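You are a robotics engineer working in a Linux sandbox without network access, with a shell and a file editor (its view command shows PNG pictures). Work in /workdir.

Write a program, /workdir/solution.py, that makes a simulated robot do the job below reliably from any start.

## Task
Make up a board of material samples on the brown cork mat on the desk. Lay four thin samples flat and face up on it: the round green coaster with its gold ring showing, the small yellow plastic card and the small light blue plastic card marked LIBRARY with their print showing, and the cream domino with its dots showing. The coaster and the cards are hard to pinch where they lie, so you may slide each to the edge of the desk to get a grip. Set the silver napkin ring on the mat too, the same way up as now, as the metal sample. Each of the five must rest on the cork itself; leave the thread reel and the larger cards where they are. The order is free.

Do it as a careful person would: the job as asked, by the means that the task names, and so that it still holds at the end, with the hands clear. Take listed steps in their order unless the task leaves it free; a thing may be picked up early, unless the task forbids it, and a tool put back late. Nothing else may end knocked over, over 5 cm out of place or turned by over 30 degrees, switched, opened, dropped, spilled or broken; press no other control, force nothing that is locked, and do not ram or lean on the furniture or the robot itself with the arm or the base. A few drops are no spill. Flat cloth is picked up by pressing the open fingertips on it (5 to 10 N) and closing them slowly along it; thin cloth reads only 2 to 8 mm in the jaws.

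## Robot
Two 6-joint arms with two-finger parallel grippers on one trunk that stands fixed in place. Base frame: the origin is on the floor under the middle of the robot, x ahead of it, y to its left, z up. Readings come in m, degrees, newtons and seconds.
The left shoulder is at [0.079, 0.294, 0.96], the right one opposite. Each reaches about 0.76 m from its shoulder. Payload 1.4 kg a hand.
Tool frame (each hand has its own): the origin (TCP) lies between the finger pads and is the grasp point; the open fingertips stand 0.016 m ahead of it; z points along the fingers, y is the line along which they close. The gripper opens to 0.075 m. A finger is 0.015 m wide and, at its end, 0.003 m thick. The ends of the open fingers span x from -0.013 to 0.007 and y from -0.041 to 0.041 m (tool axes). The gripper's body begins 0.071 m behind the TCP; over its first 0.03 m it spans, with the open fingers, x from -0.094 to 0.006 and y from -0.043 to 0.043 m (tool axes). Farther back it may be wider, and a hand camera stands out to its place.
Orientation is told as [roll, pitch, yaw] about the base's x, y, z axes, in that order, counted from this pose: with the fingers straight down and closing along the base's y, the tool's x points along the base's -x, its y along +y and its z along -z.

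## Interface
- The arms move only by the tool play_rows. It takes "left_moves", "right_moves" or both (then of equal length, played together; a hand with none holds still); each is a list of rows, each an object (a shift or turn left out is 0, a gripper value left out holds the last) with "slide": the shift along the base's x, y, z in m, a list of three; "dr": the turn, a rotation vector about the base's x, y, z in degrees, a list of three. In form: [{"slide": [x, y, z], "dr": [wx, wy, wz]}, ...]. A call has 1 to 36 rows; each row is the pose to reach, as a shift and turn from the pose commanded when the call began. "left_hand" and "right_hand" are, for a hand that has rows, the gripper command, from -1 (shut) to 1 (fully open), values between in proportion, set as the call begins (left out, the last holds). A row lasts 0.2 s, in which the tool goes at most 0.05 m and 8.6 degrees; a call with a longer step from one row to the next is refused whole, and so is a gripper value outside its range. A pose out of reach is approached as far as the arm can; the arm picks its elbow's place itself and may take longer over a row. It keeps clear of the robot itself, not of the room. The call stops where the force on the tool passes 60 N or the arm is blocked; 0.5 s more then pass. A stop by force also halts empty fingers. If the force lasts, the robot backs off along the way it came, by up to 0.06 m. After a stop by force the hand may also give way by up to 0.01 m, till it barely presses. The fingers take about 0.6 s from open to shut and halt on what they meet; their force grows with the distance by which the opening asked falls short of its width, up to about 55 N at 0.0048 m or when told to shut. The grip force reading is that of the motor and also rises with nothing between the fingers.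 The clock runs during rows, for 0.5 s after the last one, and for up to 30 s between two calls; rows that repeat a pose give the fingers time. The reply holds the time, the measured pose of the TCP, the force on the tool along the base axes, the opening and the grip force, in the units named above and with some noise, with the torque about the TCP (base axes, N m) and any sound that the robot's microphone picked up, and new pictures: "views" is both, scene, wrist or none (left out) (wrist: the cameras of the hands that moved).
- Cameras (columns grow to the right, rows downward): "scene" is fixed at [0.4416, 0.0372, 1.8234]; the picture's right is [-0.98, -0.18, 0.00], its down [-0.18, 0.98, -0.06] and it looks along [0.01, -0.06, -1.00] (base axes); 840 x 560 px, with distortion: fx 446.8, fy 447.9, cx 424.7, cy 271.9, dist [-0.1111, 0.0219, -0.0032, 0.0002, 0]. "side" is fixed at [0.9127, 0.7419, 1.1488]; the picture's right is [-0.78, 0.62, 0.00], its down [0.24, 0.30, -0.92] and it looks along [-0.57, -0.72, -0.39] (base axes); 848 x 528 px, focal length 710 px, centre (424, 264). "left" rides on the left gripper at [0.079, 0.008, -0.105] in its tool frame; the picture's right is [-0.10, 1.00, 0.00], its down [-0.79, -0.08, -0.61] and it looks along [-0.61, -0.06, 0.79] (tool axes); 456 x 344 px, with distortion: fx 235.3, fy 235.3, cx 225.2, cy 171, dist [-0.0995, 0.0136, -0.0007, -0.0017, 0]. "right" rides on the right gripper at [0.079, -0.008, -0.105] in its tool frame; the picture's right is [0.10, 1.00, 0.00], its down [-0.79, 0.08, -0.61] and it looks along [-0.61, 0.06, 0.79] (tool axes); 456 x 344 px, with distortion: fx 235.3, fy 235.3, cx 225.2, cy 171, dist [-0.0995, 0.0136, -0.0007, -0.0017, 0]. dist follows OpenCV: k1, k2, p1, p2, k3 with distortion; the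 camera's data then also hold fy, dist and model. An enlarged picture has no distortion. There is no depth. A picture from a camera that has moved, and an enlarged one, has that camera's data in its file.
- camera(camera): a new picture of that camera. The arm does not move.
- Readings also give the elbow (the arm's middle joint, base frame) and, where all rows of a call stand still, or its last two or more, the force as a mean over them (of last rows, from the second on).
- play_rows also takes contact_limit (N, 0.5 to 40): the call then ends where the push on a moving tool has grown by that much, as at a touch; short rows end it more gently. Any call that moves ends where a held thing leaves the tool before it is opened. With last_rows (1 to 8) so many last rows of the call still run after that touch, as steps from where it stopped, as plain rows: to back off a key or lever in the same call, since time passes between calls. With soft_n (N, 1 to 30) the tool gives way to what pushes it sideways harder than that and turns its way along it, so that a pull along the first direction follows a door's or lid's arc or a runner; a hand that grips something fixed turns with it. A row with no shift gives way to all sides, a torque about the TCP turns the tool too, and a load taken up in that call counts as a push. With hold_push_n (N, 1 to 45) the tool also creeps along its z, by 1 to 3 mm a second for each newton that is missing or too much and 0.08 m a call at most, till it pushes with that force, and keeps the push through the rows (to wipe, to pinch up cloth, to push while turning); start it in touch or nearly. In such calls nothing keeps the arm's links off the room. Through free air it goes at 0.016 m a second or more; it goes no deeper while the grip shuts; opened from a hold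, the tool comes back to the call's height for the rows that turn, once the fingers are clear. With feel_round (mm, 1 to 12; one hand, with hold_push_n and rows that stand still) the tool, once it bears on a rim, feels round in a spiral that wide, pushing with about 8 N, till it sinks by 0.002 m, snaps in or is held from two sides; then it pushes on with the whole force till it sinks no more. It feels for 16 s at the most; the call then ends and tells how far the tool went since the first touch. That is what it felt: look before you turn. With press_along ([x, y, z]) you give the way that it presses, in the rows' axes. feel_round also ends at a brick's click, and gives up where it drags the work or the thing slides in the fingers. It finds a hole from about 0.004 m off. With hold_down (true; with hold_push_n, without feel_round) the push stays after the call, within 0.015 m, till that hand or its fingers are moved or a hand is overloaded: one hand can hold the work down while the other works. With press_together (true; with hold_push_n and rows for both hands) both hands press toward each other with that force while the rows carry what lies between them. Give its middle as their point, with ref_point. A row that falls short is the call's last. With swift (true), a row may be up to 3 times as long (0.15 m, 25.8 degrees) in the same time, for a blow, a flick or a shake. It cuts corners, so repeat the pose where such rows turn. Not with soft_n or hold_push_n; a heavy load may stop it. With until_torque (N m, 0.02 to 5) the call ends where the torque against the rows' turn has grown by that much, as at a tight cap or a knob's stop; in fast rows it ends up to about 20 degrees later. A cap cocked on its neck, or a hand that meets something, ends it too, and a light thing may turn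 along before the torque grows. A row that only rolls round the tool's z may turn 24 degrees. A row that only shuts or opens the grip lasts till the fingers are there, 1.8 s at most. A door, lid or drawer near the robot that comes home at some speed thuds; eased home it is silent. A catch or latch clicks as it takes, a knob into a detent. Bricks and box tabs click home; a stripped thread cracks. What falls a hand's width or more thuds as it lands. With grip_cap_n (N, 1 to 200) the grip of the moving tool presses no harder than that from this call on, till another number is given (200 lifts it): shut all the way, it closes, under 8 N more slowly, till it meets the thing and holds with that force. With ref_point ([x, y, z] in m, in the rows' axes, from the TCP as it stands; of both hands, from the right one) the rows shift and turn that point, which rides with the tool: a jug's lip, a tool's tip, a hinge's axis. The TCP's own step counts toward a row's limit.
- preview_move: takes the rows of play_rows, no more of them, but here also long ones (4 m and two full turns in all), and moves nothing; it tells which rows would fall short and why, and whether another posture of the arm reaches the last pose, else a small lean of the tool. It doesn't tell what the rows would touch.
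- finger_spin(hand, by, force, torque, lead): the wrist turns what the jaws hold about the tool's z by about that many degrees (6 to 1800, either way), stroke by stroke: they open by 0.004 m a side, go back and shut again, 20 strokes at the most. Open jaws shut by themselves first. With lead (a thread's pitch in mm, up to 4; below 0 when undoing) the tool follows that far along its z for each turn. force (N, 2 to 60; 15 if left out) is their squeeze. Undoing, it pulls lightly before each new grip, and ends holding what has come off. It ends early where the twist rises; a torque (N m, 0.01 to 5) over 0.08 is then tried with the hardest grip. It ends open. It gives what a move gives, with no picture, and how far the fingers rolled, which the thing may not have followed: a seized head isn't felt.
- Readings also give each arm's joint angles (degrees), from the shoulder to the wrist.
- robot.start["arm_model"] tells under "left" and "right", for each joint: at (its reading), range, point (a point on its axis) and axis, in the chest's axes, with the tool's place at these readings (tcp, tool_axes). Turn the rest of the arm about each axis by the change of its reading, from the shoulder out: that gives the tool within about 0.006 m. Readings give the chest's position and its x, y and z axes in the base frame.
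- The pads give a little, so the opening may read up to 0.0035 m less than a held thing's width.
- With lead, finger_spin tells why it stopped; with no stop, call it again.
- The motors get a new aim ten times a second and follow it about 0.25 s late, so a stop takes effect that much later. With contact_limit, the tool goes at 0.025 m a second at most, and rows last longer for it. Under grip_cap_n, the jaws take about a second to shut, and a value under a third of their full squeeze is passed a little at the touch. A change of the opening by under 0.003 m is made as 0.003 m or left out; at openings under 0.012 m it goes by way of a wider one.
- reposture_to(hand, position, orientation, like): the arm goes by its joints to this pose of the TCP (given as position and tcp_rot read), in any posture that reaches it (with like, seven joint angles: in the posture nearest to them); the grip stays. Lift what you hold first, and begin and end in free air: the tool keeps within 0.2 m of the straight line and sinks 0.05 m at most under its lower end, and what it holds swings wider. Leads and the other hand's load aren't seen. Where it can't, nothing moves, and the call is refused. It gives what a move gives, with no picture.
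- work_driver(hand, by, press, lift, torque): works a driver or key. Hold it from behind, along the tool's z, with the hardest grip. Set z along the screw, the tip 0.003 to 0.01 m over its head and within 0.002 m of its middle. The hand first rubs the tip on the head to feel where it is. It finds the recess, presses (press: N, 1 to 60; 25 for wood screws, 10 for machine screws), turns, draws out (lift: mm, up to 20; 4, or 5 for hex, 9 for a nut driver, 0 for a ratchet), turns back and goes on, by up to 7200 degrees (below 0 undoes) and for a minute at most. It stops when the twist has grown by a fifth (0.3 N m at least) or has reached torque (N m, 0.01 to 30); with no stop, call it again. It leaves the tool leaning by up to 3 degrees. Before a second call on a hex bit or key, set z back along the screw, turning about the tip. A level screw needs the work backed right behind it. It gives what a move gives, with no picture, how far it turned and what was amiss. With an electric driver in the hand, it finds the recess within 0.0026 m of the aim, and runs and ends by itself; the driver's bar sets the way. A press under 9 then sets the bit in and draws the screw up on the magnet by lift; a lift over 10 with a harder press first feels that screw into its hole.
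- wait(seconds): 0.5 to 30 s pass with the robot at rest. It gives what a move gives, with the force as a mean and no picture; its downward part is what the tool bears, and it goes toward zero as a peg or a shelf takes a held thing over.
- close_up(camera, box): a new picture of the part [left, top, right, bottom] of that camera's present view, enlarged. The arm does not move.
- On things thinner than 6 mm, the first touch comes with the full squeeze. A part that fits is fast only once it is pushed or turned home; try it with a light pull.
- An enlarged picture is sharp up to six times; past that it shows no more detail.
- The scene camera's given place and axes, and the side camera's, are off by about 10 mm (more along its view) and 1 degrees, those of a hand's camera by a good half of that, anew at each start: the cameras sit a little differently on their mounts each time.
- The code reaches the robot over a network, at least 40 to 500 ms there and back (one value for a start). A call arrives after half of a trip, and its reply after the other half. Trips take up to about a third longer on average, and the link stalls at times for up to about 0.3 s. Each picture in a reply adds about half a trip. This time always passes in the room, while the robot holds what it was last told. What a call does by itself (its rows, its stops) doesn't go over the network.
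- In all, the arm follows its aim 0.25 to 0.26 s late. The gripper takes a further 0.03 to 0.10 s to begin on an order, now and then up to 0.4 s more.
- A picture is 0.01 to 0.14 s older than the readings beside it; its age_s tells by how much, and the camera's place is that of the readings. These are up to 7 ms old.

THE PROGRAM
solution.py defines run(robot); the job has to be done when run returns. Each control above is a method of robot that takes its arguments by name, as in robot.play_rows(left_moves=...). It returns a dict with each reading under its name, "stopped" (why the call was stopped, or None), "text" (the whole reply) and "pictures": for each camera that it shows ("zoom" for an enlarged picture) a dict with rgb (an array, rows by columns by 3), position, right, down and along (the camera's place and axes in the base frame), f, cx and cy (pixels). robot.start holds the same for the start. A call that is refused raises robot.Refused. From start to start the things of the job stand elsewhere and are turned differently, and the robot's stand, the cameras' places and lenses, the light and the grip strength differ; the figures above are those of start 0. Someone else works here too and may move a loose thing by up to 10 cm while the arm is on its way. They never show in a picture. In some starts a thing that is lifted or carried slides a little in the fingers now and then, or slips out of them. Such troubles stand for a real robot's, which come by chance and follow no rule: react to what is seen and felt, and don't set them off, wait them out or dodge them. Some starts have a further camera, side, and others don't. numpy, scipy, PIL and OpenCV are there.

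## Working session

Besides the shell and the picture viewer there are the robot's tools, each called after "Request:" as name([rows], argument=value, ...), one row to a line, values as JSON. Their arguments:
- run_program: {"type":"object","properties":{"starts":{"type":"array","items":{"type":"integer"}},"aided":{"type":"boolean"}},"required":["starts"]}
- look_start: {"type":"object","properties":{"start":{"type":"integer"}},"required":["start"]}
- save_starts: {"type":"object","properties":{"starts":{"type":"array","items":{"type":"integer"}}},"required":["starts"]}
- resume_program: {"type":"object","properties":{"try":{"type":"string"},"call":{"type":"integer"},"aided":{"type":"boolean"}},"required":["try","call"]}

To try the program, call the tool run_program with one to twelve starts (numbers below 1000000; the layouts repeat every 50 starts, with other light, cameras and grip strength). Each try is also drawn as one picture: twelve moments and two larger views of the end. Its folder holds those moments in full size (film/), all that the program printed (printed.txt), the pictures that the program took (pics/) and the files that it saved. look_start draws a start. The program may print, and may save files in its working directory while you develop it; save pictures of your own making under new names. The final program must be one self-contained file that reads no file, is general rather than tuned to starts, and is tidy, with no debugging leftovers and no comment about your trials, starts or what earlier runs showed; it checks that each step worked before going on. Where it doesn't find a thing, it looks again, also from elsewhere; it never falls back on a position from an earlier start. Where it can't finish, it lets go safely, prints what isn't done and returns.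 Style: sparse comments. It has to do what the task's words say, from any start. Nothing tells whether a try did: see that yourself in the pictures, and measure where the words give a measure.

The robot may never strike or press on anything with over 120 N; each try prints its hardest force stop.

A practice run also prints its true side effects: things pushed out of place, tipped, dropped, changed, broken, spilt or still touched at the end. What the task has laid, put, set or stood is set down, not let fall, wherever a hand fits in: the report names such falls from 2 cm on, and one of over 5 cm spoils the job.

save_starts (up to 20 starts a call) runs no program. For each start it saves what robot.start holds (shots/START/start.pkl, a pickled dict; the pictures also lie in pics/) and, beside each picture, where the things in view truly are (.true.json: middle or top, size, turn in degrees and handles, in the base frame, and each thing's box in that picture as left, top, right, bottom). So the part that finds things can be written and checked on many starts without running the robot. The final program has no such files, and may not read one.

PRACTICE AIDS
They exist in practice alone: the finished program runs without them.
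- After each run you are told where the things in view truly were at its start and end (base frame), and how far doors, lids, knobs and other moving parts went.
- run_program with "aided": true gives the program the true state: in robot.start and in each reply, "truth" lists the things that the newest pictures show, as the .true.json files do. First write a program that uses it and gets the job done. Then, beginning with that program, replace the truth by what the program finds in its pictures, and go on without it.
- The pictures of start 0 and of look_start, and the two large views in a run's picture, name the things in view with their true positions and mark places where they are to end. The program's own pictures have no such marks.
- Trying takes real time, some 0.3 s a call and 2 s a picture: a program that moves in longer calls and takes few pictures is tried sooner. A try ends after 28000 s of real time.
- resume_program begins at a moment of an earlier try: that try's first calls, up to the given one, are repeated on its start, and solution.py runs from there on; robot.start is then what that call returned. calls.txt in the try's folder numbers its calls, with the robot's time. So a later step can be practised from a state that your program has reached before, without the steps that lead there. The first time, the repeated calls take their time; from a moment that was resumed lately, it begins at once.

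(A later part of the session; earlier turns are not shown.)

```bash
cd /workdir && cat src/p2_arm.py src/p3_desk.py
```

```text
# ---------------------------------------------------------------- the arms

OPEN = 0.075
TIP = np.array([0.001, 0.0, 0.016])
STIFFNESS = np.array([80, 80, 80, 10, 10, 10])  # of the joints, N m per radian
FRICTION = np.array([[0.19, 0.02, 0.16, 0.14, 0.31, 0.19], [0, 0.078, 0.04, 0.16, 0, 0]]) * DEG  # lag, and per N m
DROOP = np.array([0, 0.14, 0.09, 0, 0, 0]) * DEG
PLATE = np.array([0.158, 0.431, 0.027])  # half the size of the plate that the arms stand on
FINGERS_DOWN = np.diag([-1.0, 1.0, -1.0])
FINGERS_AHEAD = np.array([[0.0, 0, 1], [0, 1, 0], [-1, 0, 0]])


def spin(axis, angle):
    c, s = np.cos(angle), np.sin(angle)
    i, j = (axis + 1) % 3, (axis + 2) % 3
    matrix = np.zeros(np.shape(angle) + (3, 3))
    matrix[..., axis, axis] = 1
    matrix[..., i, i], matrix[..., i, j], matrix[..., j, i], matrix[..., j, j] = c, -s, s, c
    return matrix


def attitude(yaw, pitch, roll=0.0):
    """Tool axes for fingers heading to yaw and pitched down; unrolled, the jaws close sideways."""
    return spin(2, yaw) @ spin(1, pitch) @ spin(0, roll) @ FINGERS_AHEAD


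def forward(axes):
    level = axes[..., 2] * [1, 1, 0]
    return level / (norm(level)[..., None] + 1e-9)


def point(xy, z):
    xy = np.asarray(xy, float)
    return np.concatenate([xy, np.zeros_like(xy[..., :1])], -1) + np.multiply.outer(z, UP)


def hand_points(opening):
    """Points on the fingers and on the rest of the hand, in tool axes from between the fingertips."""
    fingers = []
    for depth, back, thick in ((0, 0.005, 0.003), (0.012, 0.017, 0.005), (0.025, 0.03, 0.008),
                               (0.04, 0.045, 0.013), (0.055, 0.062, 0.018), (0.075, 0.095, 0.025)):
        for x in np.linspace(0.006, -back, 2 + int(back / 0.012)):
            fingers += [(x, side * (opening / 2 + t), -depth) for side in (-1, 1) for t in (0, thick)]
    body = list(itertools.product(np.linspace(-0.095, 0.006, 5), np.linspace(-0.043, 0.043, 5), (-0.087, -0.115)))
    body += [(x - 0.045, y, z) for x, y in 0.036 * heading(np.arange(8) * 45 * DEG) for z in (-0.15, -0.19, -0.22)]
    body += list(itertools.product((0.064, 0.098), (-0.022, 0.022), (-0.113, -0.145)))
    return np.array(fingers), np.array(body)


def weight_torques(q):
    levers = np.cos(np.cumsum(q[..., 1:4], -1)) * [7.5, 4.6, 1.4]
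    torques = np.zeros_like(q)
    torques[..., 1:4] = np.cumsum(levers[..., ::-1], -1)[..., ::-1]
    return torques


class Chain:
    """Closed-form kinematics of the fingertips; the joints are azimuth, three pitches, wrist yaw and roll."""

    def __init__(self, start, side):
        model, frame = start["arm_model"][side], np.array(start["chest axes"])
        points = start["chest position"] + np.array(model["point"] + [model["tcp"]]) @ frame
        axes = np.array(model["axis"]) @ frame
        tool = (np.array(model["tool_axes"]) @ frame).T
        wrist = points[5] + axes[5] * ((points[6] - points[5]) @ axes[5])
        outward = np.cross(axes[1], UP)
        links = np.diff([points[1], points[3], points[4], wrist], axis=0)
        self.base = np.r_[points[0][:2], points[1][2]]
        self.neck = (points[1] - points[0]) @ outward
        self.lengths = norm(links)
        self.hand = (points[7] - wrist) @ tool + TIP
        bends = np.diff(np.arctan2(-links[:, 2], links @ outward), prepend=0)
        ranges = np.array(model["range"]) * DEG
        pitches = ranges[[1, 3, 4]] + (bends - np.array(model["at"])[[1, 3, 4]] * DEG)[:, None]
        self.limits = np.vstack([[-2, 2], pitches, ranges[5:] - ranges[5:].mean(1, keepdims=True)])
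        self.limits[2, 0] = 8 * DEG

    def forward(self, q):
        pitches = np.cumsum(q[..., 1:4], -1)
        radius, drop = self.neck + np.cos(pitches) @ self.lengths, np.sin(pitches) @ self.lengths
        axes = spin(2, q[..., 0]) @ spin(1, pitches[..., 2]) @ attitude(q[..., 4], 0.0, q[..., 5])
        return self.base + point(heading(q[..., 0]) * radius[..., None], -drop) + axes @ self.hand, axes

    def inverse(self, tip, axes):
        wrist = tip - axes @ self.hand - self.base
        azimuth = np.arctan2(wrist[..., 1], wrist[..., 0])
        m = spin(2, -azimuth) @ axes @ FINGERS_AHEAD.T
        pitch = np.arctan2(-m[..., 2, 0], m[..., 0, 0])
        yaw, roll = np.arcsin(np.clip(m[..., 1, 0], -1, 1)), np.arctan2(-m[..., 1, 2], m[..., 1, 1])
        upper, fore, link = self.lengths
        r, drop = norm(wrist[..., :2]) - self.neck - link * np.cos(pitch), -wrist[..., 2] - link * np.sin(pitch)
        elbow = np.arccos(np.clip((r * r + drop * drop - upper ** 2 - fore ** 2) / (2 * upper * fore), -1, 1))
        shoulder = np.arctan2(drop, r) - np.arctan2(fore * np.sin(elbow), upper + fore * np.cos(elbow))
        return np.stack([azimuth, shoulder, elbow, pitch - shoulder - elbow, yaw, roll], -1)

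    def slack(self, q):
        """The angle left to the nearest joint limit, or less where the hand nears the robot's body."""
        pitches = np.cumsum(q[..., 1:4], -1)
        radii, drops = (np.cumsum(part(pitches) * self.lengths, -1) for part in (np.cos, np.sin))
        wrist = self.base + point(heading(q[..., :1]) * (self.neck + radii[..., 1:, None]), -drops[..., 1:])
        tip, axes = self.forward(q)
        hand = tip[..., None, :] + [[-0.045, 0, -0.1], [0.081, 0, -0.136]] @ axes.swapaxes(-1, -2)
        beyond = abs(np.concatenate([wrist, hand], -2) - (self.base[2] - 0.135) * UP) - PLATE
        room = (norm(np.maximum(beyond, 0)) - [0.051, 0.037, 0.055, 0.024]).min(-1)
        room = np.minimum(room, norm(hand[..., 1, :2] - self.base[:2]) - 0.064)
        return np.minimum(np.minimum(q - self.limits[:, 0], self.limits[:, 1] - q).min(-1), 8 * (room - 0.003))


class Registration:
    """Where an arm truly is on the map: base shift and tilt, joint offsets, sag, backlash and camera skew."""

    MEAN = np.r_[np.zeros(11), np.array([0.03, 0.03, 0.33, 0.14, 0.03, 0, 0, 0.05, 0.03, 0, 0, 0]) * DEG]
    SPREAD = np.r_[[0.025] * 3, np.array([0.5, 0.6, 1.2, 1.2, 1.2, 2.5, 2, 2.5, 0.05, 0.05, 0.15]
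                                         + [0.035] * 6 + [0.5] * 3) * DEG]

    def __init__(self, chain, mount):
        self.chain, self.mount = chain, mount
        self.forget()

    def forget(self):
        self.values, self.fixes = self.MEAN.copy(), []

    @staticmethod
    def joint_error(values, q, way):
        error = values[5:11] - values[14:20] * way + np.zeros_like(q)
        error[..., 1:4] += values[11:14] * weight_torques(q)[..., 1:4]
        return error

    def pose(self, q, way=0.0, values=None):
        values = self.values if values is None else values
        tip, axes = self.chain.forward(q + self.joint_error(values, q, way))
        tilt = rot([values[3], values[4], 0])
        return self.chain.base + values[:3] + (tip - self.chain.base) @ tilt.T, tilt @ axes

    def joints(self, tip, axes):
        tilt = rot([self.values[3], self.values[4], 0])
        q = self.chain.inverse(self.chain.base + (tip - self.chain.base - self.values[:3]) @ tilt, tilt.T @ axes)
        read = q - self.joint_error(self.values, q, 0.0)
        read[..., 2] *= q[..., 2] > 0
        return read

    def camera(self, tip, axes):
        axes = axes @ rot(self.values[20:])
        return tip + axes @ self.mount[0], axes @ self.mount[1]

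    def learn(self, q, way, tip, axes, information):
        self.fixes.append((q, way, tip, axes @ rot(self.values[20:]), np.linalg.inv(information + np.eye(6))))
        qs, ways, tips, frames, noise = map(np.array, zip(*self.fixes))
        unmodelled = np.tile(np.diag([0.0009] * 3 + [0.004] * 3) ** 2, (len(qs), 1, 1))
        unmodelled[-1] /= 4
        weights = np.linalg.cholesky(np.linalg.inv(noise + unmodelled))

        def residuals(scaled):
            tip, axes = self.pose(qs, ways, self.MEAN + scaled * self.SPREAD)
            axes = axes @ rot(scaled[20:] * self.SPREAD[20:])
            error = np.einsum("ni,nij->nj", np.hstack([tips - tip, rotvec(frames @ axes.swapaxes(1, 2))]), weights)
            return np.r_[(error / (1 + (error ** 2).sum(1, keepdims=True) / 16) ** 0.3).ravel(), scaled]

        scaled = least_squares(residuals, (self.values - self.MEAN) / self.SPREAD, max_nfev=40).x
        self.values = self.MEAN + scaled * self.SPREAD


class Arm:
    """Moves one hand in map coordinates, allowing for the friction in its joints."""

    def __init__(self, robot, side):
        self.robot, self.side, self.outward = robot, side, 1 if side == "left" else -1
        self.chain = Chain(robot.start, side)
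        self.way, self.push, self.idle_squeeze = np.zeros(6), np.zeros(3), np.inf
        self.mounted, self.registered, self.barred = False, False, []
        self.read(robot.start)
        self.aim = self.q.copy()
        tip, axes = self.chain.forward(self.q)
        view = View.of(robot.start["pictures"][side])
        self.model = Registration(self.chain, [(view.origin - tip) @ axes, axes.T @ view.axes])
        self.rest = self.chain.inverse(self.chain.base + [0.17, 0.2 * self.outward, -0.03],
                                       attitude(45 * DEG * self.outward, 80 * DEG))

    def read(self, reply):
        axes = Rotation.from_euler("xyz", reply[self.side + "_tcp_rot"], degrees=True).as_matrix() @ FINGERS_DOWN
        self.q = self.chain.inverse(reply[self.side + "_position"] + axes @ TIP, axes)
        self.opening, self.squeeze = reply[self.side + "_gripper_width"], reply[self.side + "_grasp_force"]

    @property
    def pose(self):
        return self.model.pose(self.q, self.way)

    def away(self, xy):
        return norm(xy[..., :2] - self.chain.base[:2] - self.model.values[:2])

    def slack(self, tip, axes):
        """As the chain's, but none near postures that the arm has failed to reach."""
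        q = self.model.joints(tip, axes)
        return np.min([self.chain.slack(q)] + [norm(q - barred) - 6 * DEG for barred in self.barred], 0)

    def play(self, path, opening=None, push=np.zeros(3)):
        """Follows joint targets while the fingertips push with a force."""
        aims, last, way = [self.aim], self.q, self.way
        for q in path:
            way = np.clip(way + (q - last) / (0.12 * DEG), -1, 1)
            aim = q - DROOP + way * (self.model.values[14:20] + FRICTION[0] + FRICTION[1] * abs(weight_torques(q)))
            self.push += np.clip(push - self.push, -1.5, 1.5) if push.any() else -self.push
            levers = (self.chain.forward(q + 1e-4 * np.eye(6))[0] - self.chain.forward(q)[0]) / 1e-4
            aim += levers @ self.push / STIFFNESS
            aim = np.clip(aim, self.chain.limits[:, 0] + 0.5 * DEG, self.chain.limits[:, 1] - 0.5 * DEG)
            tips, axes = self.chain.forward(np.array([aims[-1], aim]))
            parts = 1 + int(max(norm(tips[1] - tips[0]) / 0.043, norm(rotvec(axes[1] @ axes[0].T)) / (8 * DEG)))
            aims += list(np.linspace(aims[-1], aim, parts + 1)[1:])
            last = q
        for first in range(1, len(aims), 36):
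            self.send(np.array(aims[first:first + 36]), opening)
        self.way = way

    def send(self, aims, opening):
        tips, axes = self.chain.forward(np.vstack([self.aim, aims]))
        tcp = tips - axes @ TIP
        shifts, turns = (tcp[1:] - tcp[0]).round(6), (rotvec(axes[1:] @ axes[0].T) / DEG).round(4)
        order = {self.side + "_moves": [{"slide": a.tolist(), "dr": b.tolist()} for a, b in zip(shifts, turns)]}
        if opening is not None:
            order[self.side + "_hand"] = float(np.clip(2 * opening / OPEN - 1, -1, 1))
        self.sent = np.vstack([self.aim, aims])  #D
        reply = self.robot.play_rows(**order)
        self.read(reply)
        trace_reply(self, reply)  #D
        self.aim = aims[-1]
        if reply["stopped"] or "out of reach" in reply["text"]:
            self.aim, self.way = self.q.copy(), np.zeros(6)
            if "left the tool" in reply["text"]:
                raise Slipped(f"something slipped from the {self.side} hand")
            self.barred.append(aims[-1])
            raise Setback(f"the {self.side} arm stopped short: {reply['stopped'] or 'out of reach'}")

    def eased(self, path_at, step):
        """Joint targets along a path of 0..1 that start and end slowly, about step apart at the fastest."""
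        tips, axes = self.model.pose(path_at(np.linspace(0, 1, 21)))
        turns = norm(rotvec(axes[1:] @ axes[:-1].swapaxes(1, 2)))
        count = 2 + int(1.5 * np.maximum(norm(np.diff(tips, axis=0)), 0.3 * turns).sum() / step)
        return path_at((1 - np.cos(np.linspace(0, np.pi, count + 1)[1:])) / 2)

    def straight(self, start, end):
        turn = rotvec(end[1] @ start[1].T)
        return lambda s: self.model.joints(start[0] + np.outer(s, end[0] - start[0]),
                                           Rotation.from_rotvec(np.outer(s, turn)).as_matrix() @ start[1])

    def line(self, tip, axes, step=0.012, start=None, **options):
        self.play(self.eased(self.straight(start or self.pose, (tip, axes)), step), **options)

    def reach(self, tip, axes, within=0.002, **options):
        """A straight move through free air, corrected till the readings agree."""
        self.line(tip, axes, **options)
        aim = tip
        for _ in range(3):
            miss = self.pose[0] - tip
            trace("  miss", miss * 1000, level=2)  #D
            if norm(miss) < within:
                break
            aim = aim - 0.5 * miss
            self.play([self.model.joints(aim, axes)])
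        trace("  reached", self.pose[0], "miss", (self.pose[0] - tip) * 1000)  #D

    def grip(self, opening):
        self.send(np.tile(self.aim, (4, 1)), opening)

    def holds(self):
        return 0.003 < self.opening < 0.06 and self.squeeze > 10 or self.squeeze > 1.12 * self.idle_squeeze

    def view(self, height=None):
        """A picture from the hand camera; height is that of the fingertips where they bear on something."""
        tip, axes = self.pose
        camera = self.model.camera(tip if height is None else point(tip[:2], height), axes)
        return View.of(self.robot.camera(camera=self.side)["pictures"][self.side], camera)

    def find_mount(self):
        """Places the hand camera against the open fingertips that it sees; False if they don't stand out."""
        corners = np.array([[0.0045, side * (self.opening / 2 + 0.0013), -0.0004] for side in (-1, 1)])
        whole = View.of(self.robot.start["pictures"][self.side], self.model.mount)
        u, v = whole.pixel(corners[:, :2], corners[:, 2]).mean(0).astype(int).tolist()
        picture = self.robot.close_up(camera=self.side, box=[u - 112, v - 84, u + 112, v + 84])["pictures"]["zoom"]
        view = View.of(picture, self.model.mount)
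        bright = blur(view.rgb.max(2), 0.7)
        black, white = np.percentile(bright, [4, 85])
        dark = morph(bright < black + 0.4 * (white - black), cv2.MORPH_OPEN, 3)
        height, width = dark.shape
        ends = []
        for left in (0, width // 2):
            _, labels, stats, _ = cv2.connectedComponentsWithStats(dark[:, left:left + width // 2])
            rooted = [k for k in np.unique(labels[-1]) if k]
            if not rooted:
                return False
            rows, columns = np.nonzero(labels == max(rooted, key=lambda k: stats[k, cv2.CC_STAT_AREA]))
            if not 3 < (rows == rows.min() + 8).sum() < 22:
                return False
            ends.append([left + columns[rows < rows.min() + 2].mean(), rows.min() - 1])
        seen = view.rays(ends)[:, :2]

        def residuals(origin):
            d = (corners - origin) @ view.axes
            return (d[:, :2] / d[:, 2:] - seen).ravel()

        fit = least_squares(residuals, view.origin)
        trace("mount", self.side, (fit.x - view.origin) * 1000, abs(fit.fun).max())  #D
        if abs(fit.fun).max() > 0.008 or norm(fit.x - view.origin) > 0.025:
            return False
        self.model.mount[0] = fit.x
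        return True


# ---------------------------------------------------------------- the desk

class Desk:
    """The map: the front edge, the things of the job and the clutter, as the scene camera last saw them."""

    def __init__(self, robot):
        self.robot = robot
        view = View.of(robot.start["pictures"]["scene"])
        self.camera = view.origin, view.axes
        self.things, self.outlines = {}, {}
        self.whole = self.top = self.clutter = self.inward = self.offset = None

    def depth(self, xy):
        return xy[..., :2] @ self.inward - self.offset

    def height_at(self, xy):
        on_mat = "mat" in self.things and distance("mat", self.things["mat"], xy[:2]) < 0
        return DESK + SIZE["mat"][2] * on_mat

    def foot(self, kind):
        return DESK if kind == "mat" else self.height_at(self.things[kind])

    def enlarged(self, xy, reach):
        """A close-up that shows at least reach round a map point."""
        centre, half = self.box(xy, reach)
        box = np.r_[centre - half, centre + half].round().astype(int).tolist()
        picture = self.robot.close_up(camera="scene", box=box)["pictures"]["zoom"]
        return View.of(picture, self.camera, self.whole.white)

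    def box(self, xy, reach):
        size = np.array(self.whole.rgb.shape[1::-1])
        half = size / size[1] * reach * self.whole.matrix[0, 0] / (self.camera[0][2] - DESK)
        return np.clip(self.whole.pixel(xy), half, size - half), half

    def tiles(self, depth):
        """Close-ups that together cover the desk up to a depth."""
        xy = grid(np.array([0.55, 0.0]), 0.26 + depth, 0.03)
        xy = xy[(-0.03 < self.depth(xy)) & (self.depth(xy) < depth) & self.whole.shows(self.whole.pixel(xy), 15)]
        centres, half = self.box(xy, 0.21)
        covers = (abs(self.whole.pixel(xy) - centres[:, None]) < 0.95 * half).all(-1)
        missing, views = covers.any(0), []
        while missing.any():
            outermost = np.flatnonzero(missing)[xy[missing, 1].argmin()]
            best = ((covers & missing).sum(1) * covers[:, outermost]).argmax()
            views.append(self.enlarged(xy[best], 0.21))
            missing &= ~covers[best]
        return views

    def survey(self, depth=0.28):
        self.whole = View.of(self.robot.camera(camera="scene")["pictures"]["scene"], self.camera)
        first = self.clutter is None
        if first:
            self.locate_edge(from_above([self.whole]))
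        views = [self.whole] + self.tiles(depth)
        self.top = from_above(views)
        if first:
            self.locate(self.top, OUTLINED)
            self.level(views)
            self.locate_edge(self.top)
        self.locate(self.top, SIZE)
        self.locate_clutter()
        trace_survey(self)  #D

    def locate_edge(self, top):
        edge = find_edge(top)
        if edge is None:
            raise Setback("the desk's edge isn't to be seen")
        self.inward, self.offset = edge

    def level(self, views):
        """Corrects the scene camera's tilt and height so that the known shapes come out right."""
        kinds = [kind for kind in OUTLINED if kind in self.things]
        if "mat" not in kinds:
            raise Setback("the mat isn't to be seen")
        origin, axes = self.camera

        def residuals(v):
            camera = origin + v[2] * UP, rot([v[0], v[1], 0]) @ self.top.axes
            misfits = [self.outlines[kind].misfit(v[3 * i + 3:3 * i + 6], self.foot(kind), *camera)
                       for i, kind in enumerate(kinds)]
            return np.concatenate(misfits + [v[:3] / [0.04, 0.04, 0.1]])

        v = robust_fit(residuals, np.concatenate([np.zeros(3)] + [self.things[kind] for kind in kinds])).x
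        trace("level", v[:2] / DEG, v[2])  #D
        self.camera = origin + v[2] * UP, rot([v[0], v[1], 0]) @ axes
        for view in views:
            view.origin, view.axes = self.camera
        self.top = from_above(views)

    def find(self, top, kind):
        def on_desk(xy):
            return 0 < self.depth(xy) < 0.38

        if kind == "domino":
            return find_domino(top, self.height_at)
        if kind == "ring":
            return find_ring(top, self.height_at, on_desk)
        if kind == "reel":
            return find_reel(top, on_desk)
        found = find_outlined(top, kind, (lambda xy: DESK) if kind == "mat" else self.height_at)
        if found is None:
            return None
        self.outlines[kind] = found[1]
        return found[0]

    def locate(self, top, kinds):
        for kind in kinds:
            self.things[kind] = self.find(top, kind)
            if self.things[kind] is None:
                del self.things[kind]

    def locate_clutter(self):
        """The distance to whatever else is dark or colourful on the desk, as the scene camera sees it."""
        light, red, yellow = self.top.tones
        mask = morph((light < -0.6) | (np.hypot(red, yellow) > 0.3), cv2.MORPH_OPEN, 7)
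        along = turned(self.inward, np.pi / 2)
        front = np.array([(self.offset + d) * self.inward + s * along for d, s in ((0.02, -1), (0.02, 1), (-1, 1), (-1, -1))])
        known = np.zeros_like(mask)
        cv2.fillPoly(known, [self.top.pixel(front).astype(np.int32)], 1)
        for kind, pose in self.things.items():
            uv = np.vstack([self.top.pixel(rim(kind, pose), self.foot(kind) + z) for z in (0, SIZE[kind][2])])
            cv2.fillConvexPoly(known, cv2.convexHull(uv.astype(np.int32)), 1)
        mask &= (morph(known, cv2.MORPH_DILATE, 11) == 0) & morph(self.top.rgb.any(2), cv2.MORPH_CLOSE, 31)
        self.clutter = cv2.distanceTransform(1 - morph(mask, cv2.MORPH_OPEN, 5), cv2.DIST_L2, 3) * MAP_RES

    def room_to_clutter(self, points):
        uv = np.clip(self.top.pixel(points[..., :2], np.minimum(points[..., 2], DESK + 0.05)), 0,
                     np.array(self.clutter.shape[::-1]) - 1).astype(int)
        return np.maximum(self.clutter[uv[..., 1], uv[..., 0]] - 0.004, points[..., 2] - DESK - 0.052)

    def room_to_things(self, points, skip=()):
        room = self.room_to_clutter(points)
        for kind, pose in self.things.items():
            if kind not in skip:
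                above = points[..., 2] - self.foot(kind) - SIZE[kind][2]
                room = np.minimum(room, np.maximum(distance(kind, pose, points[..., :2]), above))
        return room

    def room_to_desk(self, points):
        above = points[..., 2] - DESK
        return np.minimum(np.maximum(-self.depth(points), above), above + 0.05)

    def room(self, tip, axes, opening, skip=()):
        """The hand's least distance from everything but the skipped things and the desk at the fingertips."""
        fingers, body = (tip[..., None, :] + part @ axes.swapaxes(-1, -2) for part in hand_points(opening))
        shanks = fingers[..., hand_points(opening)[0][:, 2] < -0.05, :]
        return np.min([self.room_to_things(fingers, skip).min(-1), self.room_to_desk(shanks).min(-1),
                       self.room_to_things(body).min(-1), self.room_to_desk(body).min(-1)], 0)

    def spread(self, tip, axes, hold):
        """The opening that leaves the fingers most room between a thing and its neighbours."""
        sides = (0.015, 0.012, 0.009, 0.006)
        rooms = [min(side, self.room(tip, axes, hold.width + 2 * side, (hold.kind, "mat")) + 0.004) for side in sides]
        return hold.width + 2 * sides[np.argmax(rooms)]

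    def sight(self, arm):
        """Registers the arm by the outlines in its camera, and returns that camera's view."""
        (tip, axes), view = arm.pose, arm.view()
        spread = np.repeat([0.006, 0.015] if len(arm.model.fixes) >= 5 else [0.03, 0.08], 3)
        outlines = [outline_near(view, kind, self.things[kind], 0.008 + 2 * spread[0])
                    for kind in OUTLINED if kind in self.things and self.lies_level(kind)]
        outlines = [outline for outline in outlines if outline]
        if not outlines:
            trace("sight: nothing")  #D
            return view

        def misfits(v):
            camera = arm.model.camera(tip + v[:3], rot(v[3:]) @ axes)
            return [outline.misfit(self.things[outline.kind], self.foot(outline.kind), *camera) for outline in outlines]

        fit = robust_fit(lambda v: np.concatenate(misfits(v)), np.zeros(6), spread)
        trace("sight", arm.side, [(o.kind, o.count, round(float((abs(e) < 1).mean()), 2)) for o, e in zip(outlines, misfits(fit.x))], fit.x[:3] * 1000, fit.x[3:] / DEG)  #D
        trace_sight(self, arm, outlines, fit, tip, axes)  #D
        if (abs(fit.fun) < 1).mean() > 0.7 and (abs(fit.x) < 2 * spread).all():
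            arm.model.learn(arm.q, arm.way, tip + fit.x[:3], rot(fit.x[3:]) @ axes, fit.jac.T @ fit.jac)
            view.origin, view.axes = arm.model.camera(*arm.pose)
        return view

    def still_there(self, view, kind):
        """Whether a view shows a thing where the map has it."""
        pose, z = self.things[kind], self.foot(kind)
        if kind == "ring":
            score, _, seen = fit_ring(view, pose[:2], z)
            trace("ring score", score)  #D
            seen = seen if score > 0.6 else None
        elif kind == "domino":
            seen = find_domino(from_above([view]), self.height_at)
        else:
            seen = follow_outlined(view, kind, pose, z)
        trace("there?", kind, None if seen is None else (seen - pose)[:2] * 1000)  #D
        return seen is not None and moved_by(kind, pose, seen) < 0.007

    def neighbours(self, kind, within):
        return [other for other, pose in self.things.items()
                if other not in (kind, "mat") and gaps(kind, self.things[kind], other, pose) < within]

    def on_cork(self, kind):
        """Whether a thing lies on the mat and overlaps no other."""
        return ({kind, "mat"} <= self.things.keys() and border(kind, self.things[kind], self.things["mat"]) > -0.001
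                and not self.neighbours(kind, -0.001))

    def lies_level(self, kind):
        if kind == "mat" or "mat" not in self.things or self.on_cork(kind):
            return True
        return gaps(kind, self.things[kind], "mat", self.things["mat"]) > -0.002 and not self.neighbours(kind, -0.002)
```

```bash
cd /workdir && cat src/p4_plan.py
```

```text
# ---------------------------------------------------------------- planning

SLACK = 4 * DEG
TOUCH = 30 * DEG  # a pinched thing's slope when its far side meets the mat
LOOSE = 0.03  # the opening that lets a pinched thing slide off the under finger
SKID = 0.006  # how far it runs on as it does
REACH = {"coaster": 0.72, "yellow card": 0.71, "blue card": 0.71, "domino": 0.655, "ring": 0.655}


def combinations(*ranges):
    return [axis.ravel() for axis in np.meshgrid(*ranges, indexing="ij")]


def approach(tip, axes, height=0.05):
    return tip + height * UP - 0.6 * height * axes[..., 2] * [1, 1, 0], axes


def grasp_height(kind, pitch):
    """The fingertips' height over the foot of a thing that is held by its sides."""
    return (0.006 if kind == "ring" else 0.0) + 0.005 * np.cos(pitch)


def inset(desk, kind):
    """How far inside the edge the middle of an overhanging thing is to stay."""
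    return max(0.010, extent(kind, desk.things[kind], np.arctan2(desk.inward[1], desk.inward[0])) - 0.03)


@dataclass
class Hold:
    """How a hand stands to a thing: fingertips at offset and heading at turn in the thing's own axes."""
    kind: str
    offset: np.ndarray
    turn: float
    pitch: float
    roll: float
    score: float

    def at(self, pose, z, pitch=None):
        return (point(pose[..., :2] + turned(self.offset, pose[..., 2]), z),
                attitude(pose[..., 2] + self.turn, self.pitch if pitch is None else pitch, self.roll))

    def underside(self):
        """The held thing's lower rim, in tool axes from the fingertips."""
        flat = self.kind in FLAT
        tip, axes = self.at(np.zeros(3), SIZE[self.kind][2] / 2 if flat else grasp_height(self.kind, self.pitch),
                            0.0 if flat else self.pitch)
        return (point(rim(self.kind, count=64), 0.0) - tip) @ axes

    @property
    def ahead(self):
        """How far a pinched thing stands out beyond the fingertips."""
        return self.underside()[:, 2].max()

    @property
    def bite(self):
        """How far a pinched thing reaches into the jaws."""
        edge = self.underside()
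        return -edge[(edge[:, 0] < 0.009) & (edge[:, 0] > edge[:, 2] - 0.008), 2].min(initial=0)

    @property
    def width(self):
        return SIZE[self.kind][2] if self.kind in FLAT else 2 * extent(self.kind, np.zeros(3), self.turn + np.pi / 2)

    def touching(self, pose, level):
        """The hand's pose when the held thing first meets a surface."""
        if self.kind not in FLAT:
            return self.at(pose, level + grasp_height(self.kind, self.pitch))
        tip, axes = self.at(pose, level + self.ahead * np.sin(TOUCH) + self.width / 2 * np.cos(TOUCH), TOUCH)
        return tip + (self.ahead * (1 - np.cos(TOUCH)) + self.width / 2 * np.sin(TOUCH) - SKID) * forward(axes), axes

    def releasing(self, pose, level, pitch, withdrawn=False):
        """The hand's pose with the under fingertip just off the surface, beneath a thing's near side or behind it."""
        tip, axes = self.at(pose, level + (0.009 if withdrawn else 0.007), pitch)
        tip += (LOOSE / 2 + 0.003) * axes[..., 1] * np.sign(axes[..., 2:, 1])
        return tip - (SKID + (self.bite + 0.012 if withdrawn else self.bite / 2)) * forward(axes), axes


def best_clear(score, room_of, wanted, least, batch=120):
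    """The index and worth of the best candidate once the room round it counts too; None if all are too tight."""
    order = np.argsort(-score)[:np.isfinite(score).sum()]
    best = None
    for first in range(0, len(order), batch):
        some = order[first:first + batch]
        if best and best[1] >= score[some[0]]:
            break
        room = room_of(some)
        worth = np.where(room > least, score[some] - np.maximum(1 - room / wanted, 0), -np.inf)
        if worth.max() > (best[1] if best else -np.inf):
            best = some[worth.argmax()], worth.max()
    return best


def strain(arm, tip, axes):
    """A cost for a stretched elbow and a rolled wrist."""
    q = arm.model.joints(tip, axes)
    return 3 * np.maximum(1 - q[..., 2] / (55 * DEG), 0) ** 2 + abs(q[..., 5]) / 4


def plan_pinch(desk, arm, kind, pose):
    """The best way to take a thing that overhangs the edge by its faces."""
    across = np.arctan2(desk.inward[1], desk.inward[0])
    yaw, pitch, roll, aside = combinations(across + np.arange(-56, 57, 8) * DEG, np.arange(10, 41, 5) * DEG,
                                           [-np.pi / 2, np.pi / 2], np.arange(-0.04, 0.041, 0.005))
    axes, level = attitude(yaw, pitch, roll), attitude(yaw, 0.0, roll)[:, :2].swapaxes(1, 2)
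    face = hand_points(0)[0]
    face = face[face[:, 1] == 0]
    standoff = 0.0035 + (face[face[:, 2] > -0.03] @ axes[:, :2].swapaxes(1, 2) @ desk.inward).max(1)
    xy = pose[:2] - np.outer(desk.depth(pose) + standoff, desk.inward) + np.outer(aside, turned(desk.inward, np.pi / 2))
    pad = np.column_stack(combinations(np.linspace(-0.009, 0.007, 5), [0], np.linspace(-0.022, 0, 8)))
    overlap = np.clip(0.3 - distance(kind, pose, xy[:, None] + pad @ level) / 0.004, 0, 1).mean(1)
    lever = turned(pose[:2] - xy, -yaw)
    tips = point(xy, DESK - 0.003)
    behind = tips - 0.05 * forward(axes)
    slack = np.min([arm.slack(tip, axes) for tip in (tips, behind, behind + 0.08 * UP, tips + 0.06 * UP)], 0)
    score = overlap - abs(lever[:, 1]) / 0.08 - pitch / (80 * DEG)
    score[(slack < SLACK) | (overlap < 0.35)] = -np.inf
    best = best_clear(score, lambda i: np.minimum(desk.room(tips[i], axes[i], 0.04, (kind,)),
                                                  desk.room(behind[i], axes[i], 0.02, (kind,))), 0.015, 0.003)
    if best is None:
        return None
    i, worth = best
    return Hold(kind, turned(xy[i] - pose[:2], -pose[2]), yaw[i] - pose[2], pitch[i], roll[i], worth)


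def plan_grasp(desk, arm, kind, pose, turns):
    """The best way to take the domino or the ring by its sides."""
    turn, pitch, back = combinations(turns, np.arange(44, 91, 2) * DEG, [0.0] if kind in ROUND else [-0.008, 0, 0.008])
    width = 2 * extent(kind, np.zeros(3), turn + np.pi / 2)
    lead = 0.012 * np.cos(pitch) if kind in ROUND else 0.004 * np.cos(pitch) - back * (width < 0.03)
    offset = lead[:, None] * heading(turn)
    tips = point(pose[:2] + turned(offset, pose[2]), desk.height_at(pose) + grasp_height(kind, pitch))
    axes = attitude(pose[2] + turn, pitch)
    slack = np.minimum(arm.slack(tips, axes), arm.slack(*approach(tips, axes, 0.07)))
    score = -abs(pitch - 62 * DEG) / (40 * DEG) - width / 0.1 - strain(arm, tips, axes) - abs(back) / 0.08
    score[slack < SLACK] = -np.inf
    skip = (kind, "mat") if desk.height_at(pose) > DESK else (kind,)
    best = best_clear(score, lambda some: np.array([desk.room(tips[i], axes[i], width[i] + 0.018, skip) for i in some]),
                      0.014, 0.001)
    return best and Hold(kind, offset[best[0]], turn[best[0]], pitch[best[0]], 0.0, best[1])


def plan_holds(desk, arm, kind, pose):
    """Ways to pick a thing up, the best first."""
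    if kind in FLAT:
        holds = [plan_pinch(desk, arm, kind, pose)]
    else:
        turns = np.arange(0, 360, 6 if kind in ROUND else 90).reshape(4, -1) * DEG
        holds = [plan_grasp(desk, arm, kind, pose, quarter) for quarter in turns]
    return sorted(filter(None, holds), key=lambda hold: -hold.score)


def along(stops, step):
    return np.vstack([np.linspace(a, b, 2 + int(norm(b - a) / step)) for a, b in zip(stops, stops[1:])])


def path_gap(desk, kind, stops):
    """The least gap to other things on a slide through stops, forgiving those that are tight at its start."""
    poses = along(stops, 0.006)
    lines = [gaps(kind, poses, other, pose) for other, pose in desk.things.items()
             if other != kind and not (other == "mat" and desk.height_at(stops[-1]) > DESK)]
    lines.append(desk.room_to_clutter(point(rim(kind, poses[:, None]), DESK)).min(1))
    return min((line + np.maximum(0.012 - line[0] - 0.25 * norm(poses - poses[0]), 0)).min() for line in lines)


def plan_press(desk, arm, kind, stops):
    """How the shut fingertips can bear on a thing all along a slide through stops."""
    pose = stops[0]
    yaw, pitch, roll = combinations(np.arange(-90, 91, 10) * DEG, np.arange(30, 91, 5) * DEG, [-np.pi / 2, 0, np.pi / 2])
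    axes = attitude(yaw, pitch, roll)
    supported = desk.things["mat"][:2] - pose[:2] if desk.height_at(stops[-1]) > DESK else desk.inward
    spot = 0.012 * (kind in FLAT) * supported / max(norm(supported), 0.05)
    heel = np.where(roll == 0, 0.004 * np.minimum(3 * np.cos(pitch), 1), 0.018 * np.cos(pitch) ** 2)
    lead = spot + heel[:, None] * heading(yaw)
    tips = point(along(stops, 0.03)[:, None, :2] + lead, desk.height_at(pose) + SIZE[kind][2])
    slack = np.minimum(arm.slack(tips - 0.01 * UP, axes), arm.slack(*approach(tips, axes))).min(0)
    score = -abs(pitch - 70 * DEG) / (50 * DEG) - abs(roll) / 3 - strain(arm, tips, axes).max(0)
    score[slack < SLACK] = -np.inf
    best = best_clear(score, lambda i: desk.room(tips[:, i], axes[i], 0, (kind, "mat")).min(0), 0.015, -0.001, 30)
    if best is None:
        return None
    i, worth = best
    return Hold(kind, turned(lead[i], -pose[2]), yaw[i] - pose[2], pitch[i], roll[i], worth)


def plan_slide_to_edge(desk, arm, kind):
    """The stops and the press of the best slide to a place where the thing can be pinched."""
    pose = desk.things[kind]
    nearest = pose - np.r_[(desk.depth(pose) - inset(desk, kind)) * desk.inward, 0]
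    best, plan = -np.inf, None
    for aside in sorted(np.arange(-0.24, 0.241, 0.015), key=abs):
        end = nearest + np.r_[aside * turned(desk.inward, np.pi / 2), 0]
        if 0.85 - norm(end - pose) / 0.6 < best:
            break
        routes = [[pose, end]]
        if path_gap(desk, kind, routes[0]) < 0.008:
            routes += [[pose, np.r_[xy, pose[2]], end] for xy in grid((pose + end)[:2] / 2, 0.09, 0.03)
                       if desk.depth(xy) > 0.03]
        rooms = np.array([path_gap(desk, kind, stops) for stops in routes])
        worth = [-norm(np.diff(stops, axis=0)).sum() / 0.6 - 0.1 * (len(stops) - 2) for stops in routes]
        worth = np.where(rooms > 0.003, worth - np.maximum(1 - rooms / 0.012, 0), -np.inf)
        if worth.max() + 0.85 <= best:
            continue
        pinch = plan_pinch(desk, arm, kind, end)
        if pinch and worth.max() + pinch.score > best:
            press = plan_press(desk, arm, kind, routes[worth.argmax()])
            if press:
                best, plan = worth.max() + pinch.score, (routes[worth.argmax()], press)
    return plan


def plan_shift(desk, arm, kind, ends, suits=lambda end: True):
    """The stops and the press of a straight slide to the first of some ends that will do."""
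    for end in ends:
        stops = [desk.things[kind], end]
        press = path_gap(desk, kind, stops) > 0.002 and suits(end) and plan_press(desk, arm, kind, stops)
        if press:
            return stops, press
    return None


def plan_nudge(desk, arm, kind):
    """A slide that brings a thing which lies partly on the cork wholly onto it."""
    pose = desk.things[kind]
    ends = point(grid(pose[:2], 0.15, 0.004), pose[2])
    room = np.min([border(kind, ends, other) if name == "mat" else gaps(kind, ends, name, other)
                   for name, other in desk.things.items() if name != kind], 0)
    order = np.argsort(0.05 * norm(ends - pose) - np.minimum(room, 0.012))
    return plan_shift(desk, arm, kind, ends[order][room[order] > 0.003][:300:3])


def plan_anchor(desk, arm, stops):
    """A pose in which the shut fingertips hold the mat down, well aside from the other hand's slide."""
    mat = desk.things["mat"]
    x, y, pitch = combinations(np.linspace(-0.118, 0.118, 21), np.linspace(-0.083, 0.083, 15), [50 * DEG, 70 * DEG])
    tips = point(mat[:2] + turned(np.column_stack([x, y]), mat[2]), DESK + SIZE["mat"][2] + 0.004 * np.cos(pitch))
    axes = attitude(np.arctan2(*(tips - arm.chain.base).T[1::-1]), pitch)
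    aside = ((tips[:, 1:2] - np.array(stops)[:, 1]) * arm.outward).min(1)
    score = np.where((aside > 0.1) & (arm.slack(tips, axes) > SLACK), aside / 0.1 - strain(arm, tips, axes), -np.inf)
    best = best_clear(score, lambda i: desk.room(tips[i], axes[i], 0, ("mat",)), 0.012, 0.003)
    return best and (tips[best[0]], axes[best[0]])


def plan_fetch(desk, arm, kind):
    """A slide that brings the domino to where it can be grasped."""
    pose = desk.things[kind]
    ends = point(grid(pose[:2], 0.12, 0.03), pose[2])
    ends = ends[(desk.depth(ends) > 0.06) & (norm(ends - pose) > 0.02) & (arm.away(ends) < 0.64)]
    ends = ends[gaps(kind, ends, "mat", desk.things["mat"]) > 0.01]
    return plan_shift(desk, arm, kind, ends[np.argsort(norm(ends - pose))], lambda end: plan_holds(desk, arm, kind, end))


def plan_place(desk, arm, hold, yaw, later):
    """The pose on the mat and the hand's pitch that leave the most room all round, also for the later things."""
    mat, top = desk.things["mat"], DESK + SIZE["mat"][2]
    spots = np.column_stack(combinations(np.linspace(-0.108, 0.108, 37), np.linspace(-0.072, 0.072, 25)))
    spots = mat[:2] + turned(spots, mat[2])
    flat = hold.kind in FLAT

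    def crowding(room):
        return np.exp(-np.maximum(room, -0.03) / 0.006)

    def choices(kind, yaws):
        poses = np.column_stack([np.repeat(spots, len(yaws), 0), np.tile(yaws, len(spots))])
        rooms = [border(kind, poses, mat) + 0.001, desk.depth(poses) - extent(kind, poses, 0.0) + 0.015]
        rooms += [gaps(kind, poses, other, pose) for other, pose in desk.things.items()
                  if other not in ("mat", hold.kind) and (kind == hold.kind or other not in later)]
        keep = np.min(rooms, 0) > 0.003
        return poses[keep], crowding(np.array(rooms)).sum(0)[keep]

    def stations(poses, pitch):
        releases = [hold.releasing(poses, top, pitch, withdrawn) for withdrawn in (False, True) if flat]
        return [hold.touching(poses, top)] + releases

    def costs(kind, layout):
        return options[kind][1] + sum(crowding(gaps(kind, options[kind][0], other, options[other][0][i]))
                                      for other, i in layout.items() if other != kind)

    def room(some):
        return np.min([desk.room(tips, axes, LOOSE if flat else hold.width + 0.012, (hold.kind, "mat"))
                       for tips, axes in stations(poses[some], pitches[some])], 0)

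    poses, cost = choices(hold.kind, np.arange(-90, 91, 7.5) * DEG - hold.turn)
    pitches = np.full(len(poses), np.nan)
    for pitch in np.array([44, 49, 54]) * DEG if flat else [hold.pitch]:
        slack = np.min([arm.slack(tips + lift * UP, axes) for tips, axes in stations(poses, pitch) for lift in (0, 0.03)], 0)
        pitches[slack > SLACK + 3 * DEG] = pitch
    cost = np.where(np.isnan(pitches), np.inf, cost + flat * (54 * DEG - pitches))
    cost += 0.03 * np.arccos(np.cos(poses[:, 2] - yaw)) + 0.1 * strain(arm, *stations(poses, 54 * DEG)[flat])
    if not np.isfinite(cost).any():
        return None
    options = {hold.kind: (poses, cost)}
    for kind, arms in later.items():
        others, other_cost = choices(kind, mat[2] + np.array([0] if kind in ROUND else [0, np.pi / 2]))
        if len(others):
            away = np.min([other.away(others) for other in arms], 0)
            options[kind] = others, other_cost + crowding(REACH[kind] + 0.005 - away)

    random, layouts = np.random.default_rng(0), []
    for _ in range(1 + 12 * len(later)):
        layout = {kind: random.integers(len(option[0])) for kind, option in options.items()}
        for kind in 4 * list(random.permutation(list(options))):
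            layout[kind] = costs(kind, layout).argmin()
        layouts.append((sum(costs(kind, layout)[i] + options[kind][1][i] for kind, i in layout.items()), layout))
    total, layout = min(layouts, key=lambda entry: entry[0])
    best = best_clear(-2 * costs(hold.kind, layout), room, 0.006, -0.001)
    trace("layout", total / 2, best, {k: options[k][0][i].round(3) for k, i in layout.items()}, level=2)  #D
    return best and (poses[best[0]], pitches[best[0]])


def plan_carry(desk, arm, hold, tip, axes):
    """Joint targets that keep a held thing low and over the desk, and clear of what is in the way."""
    start, frame = arm.pose
    turn = rotvec(axes @ frame.T)
    bend = abs(arm.model.joints(tip, axes) - arm.q)[3:5].max()
    count = 4 + int(max(norm(tip - start), 0.2 * norm(turn), 0.6 * bend) / 0.014)
    s = (1 - np.cos(np.linspace(0, np.pi, count)))[:, None] / 2
    frames = Rotation.from_rotvec(s * turn).as_matrix() @ frame
    load = hold.underside()[::2]
    load = np.vstack([load, (load[::2] + load.mean(0)) / 2]) @ frames.swapaxes(1, 2)
    lifts = np.r_[np.arange(0, 0.02, 0.004), np.arange(0.02, 0.09, 0.01)]
    best, plan = np.inf, None
    for bulge in grid(np.zeros(2), 0.6, 0.3) * norm(tip - start):
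        tips = start + s * (tip - start) + 2 * s * (1 - s) * point(bulge, 0.0)
        raised = tips + lifts[:, None, None] * UP
        under = raised[:, :, None] + load
        room = np.minimum(desk.room_to_things(under), under[..., 2] - DESK).min(-1)
        clear = np.minimum(room, desk.room(raised, frames, hold.width)) > 0.012
        lift = lifts[np.minimum((~clear).sum(0), len(lifts) - 1)]
        lift = (lift - 0.7 * np.maximum(norm(tips[:, None] - tips) - 0.02, 0)).max(1)
        path = arm.model.joints(tips + np.outer(lift, UP), frames)
        brink = np.clip(1 - desk.depth(under[0].mean(1)) / 0.05, 0, 2)
        over = desk.room_to_things(point(under[0, ..., :2], DESK), ("mat",)).min(1) < 0
        cost = (norm(np.diff(tips, axis=0)) * (1 + lift / 0.01 + 8 * brink + 2 * over)[1:]).sum()
        if arm.chain.slack(path).min() > 1.5 * DEG and cost < best:
            best, plan = cost, np.vstack([path[:1], path])
    if plan is None:
        raise Setback(f"there is no way to carry the {hold.kind}")
    return plan
```

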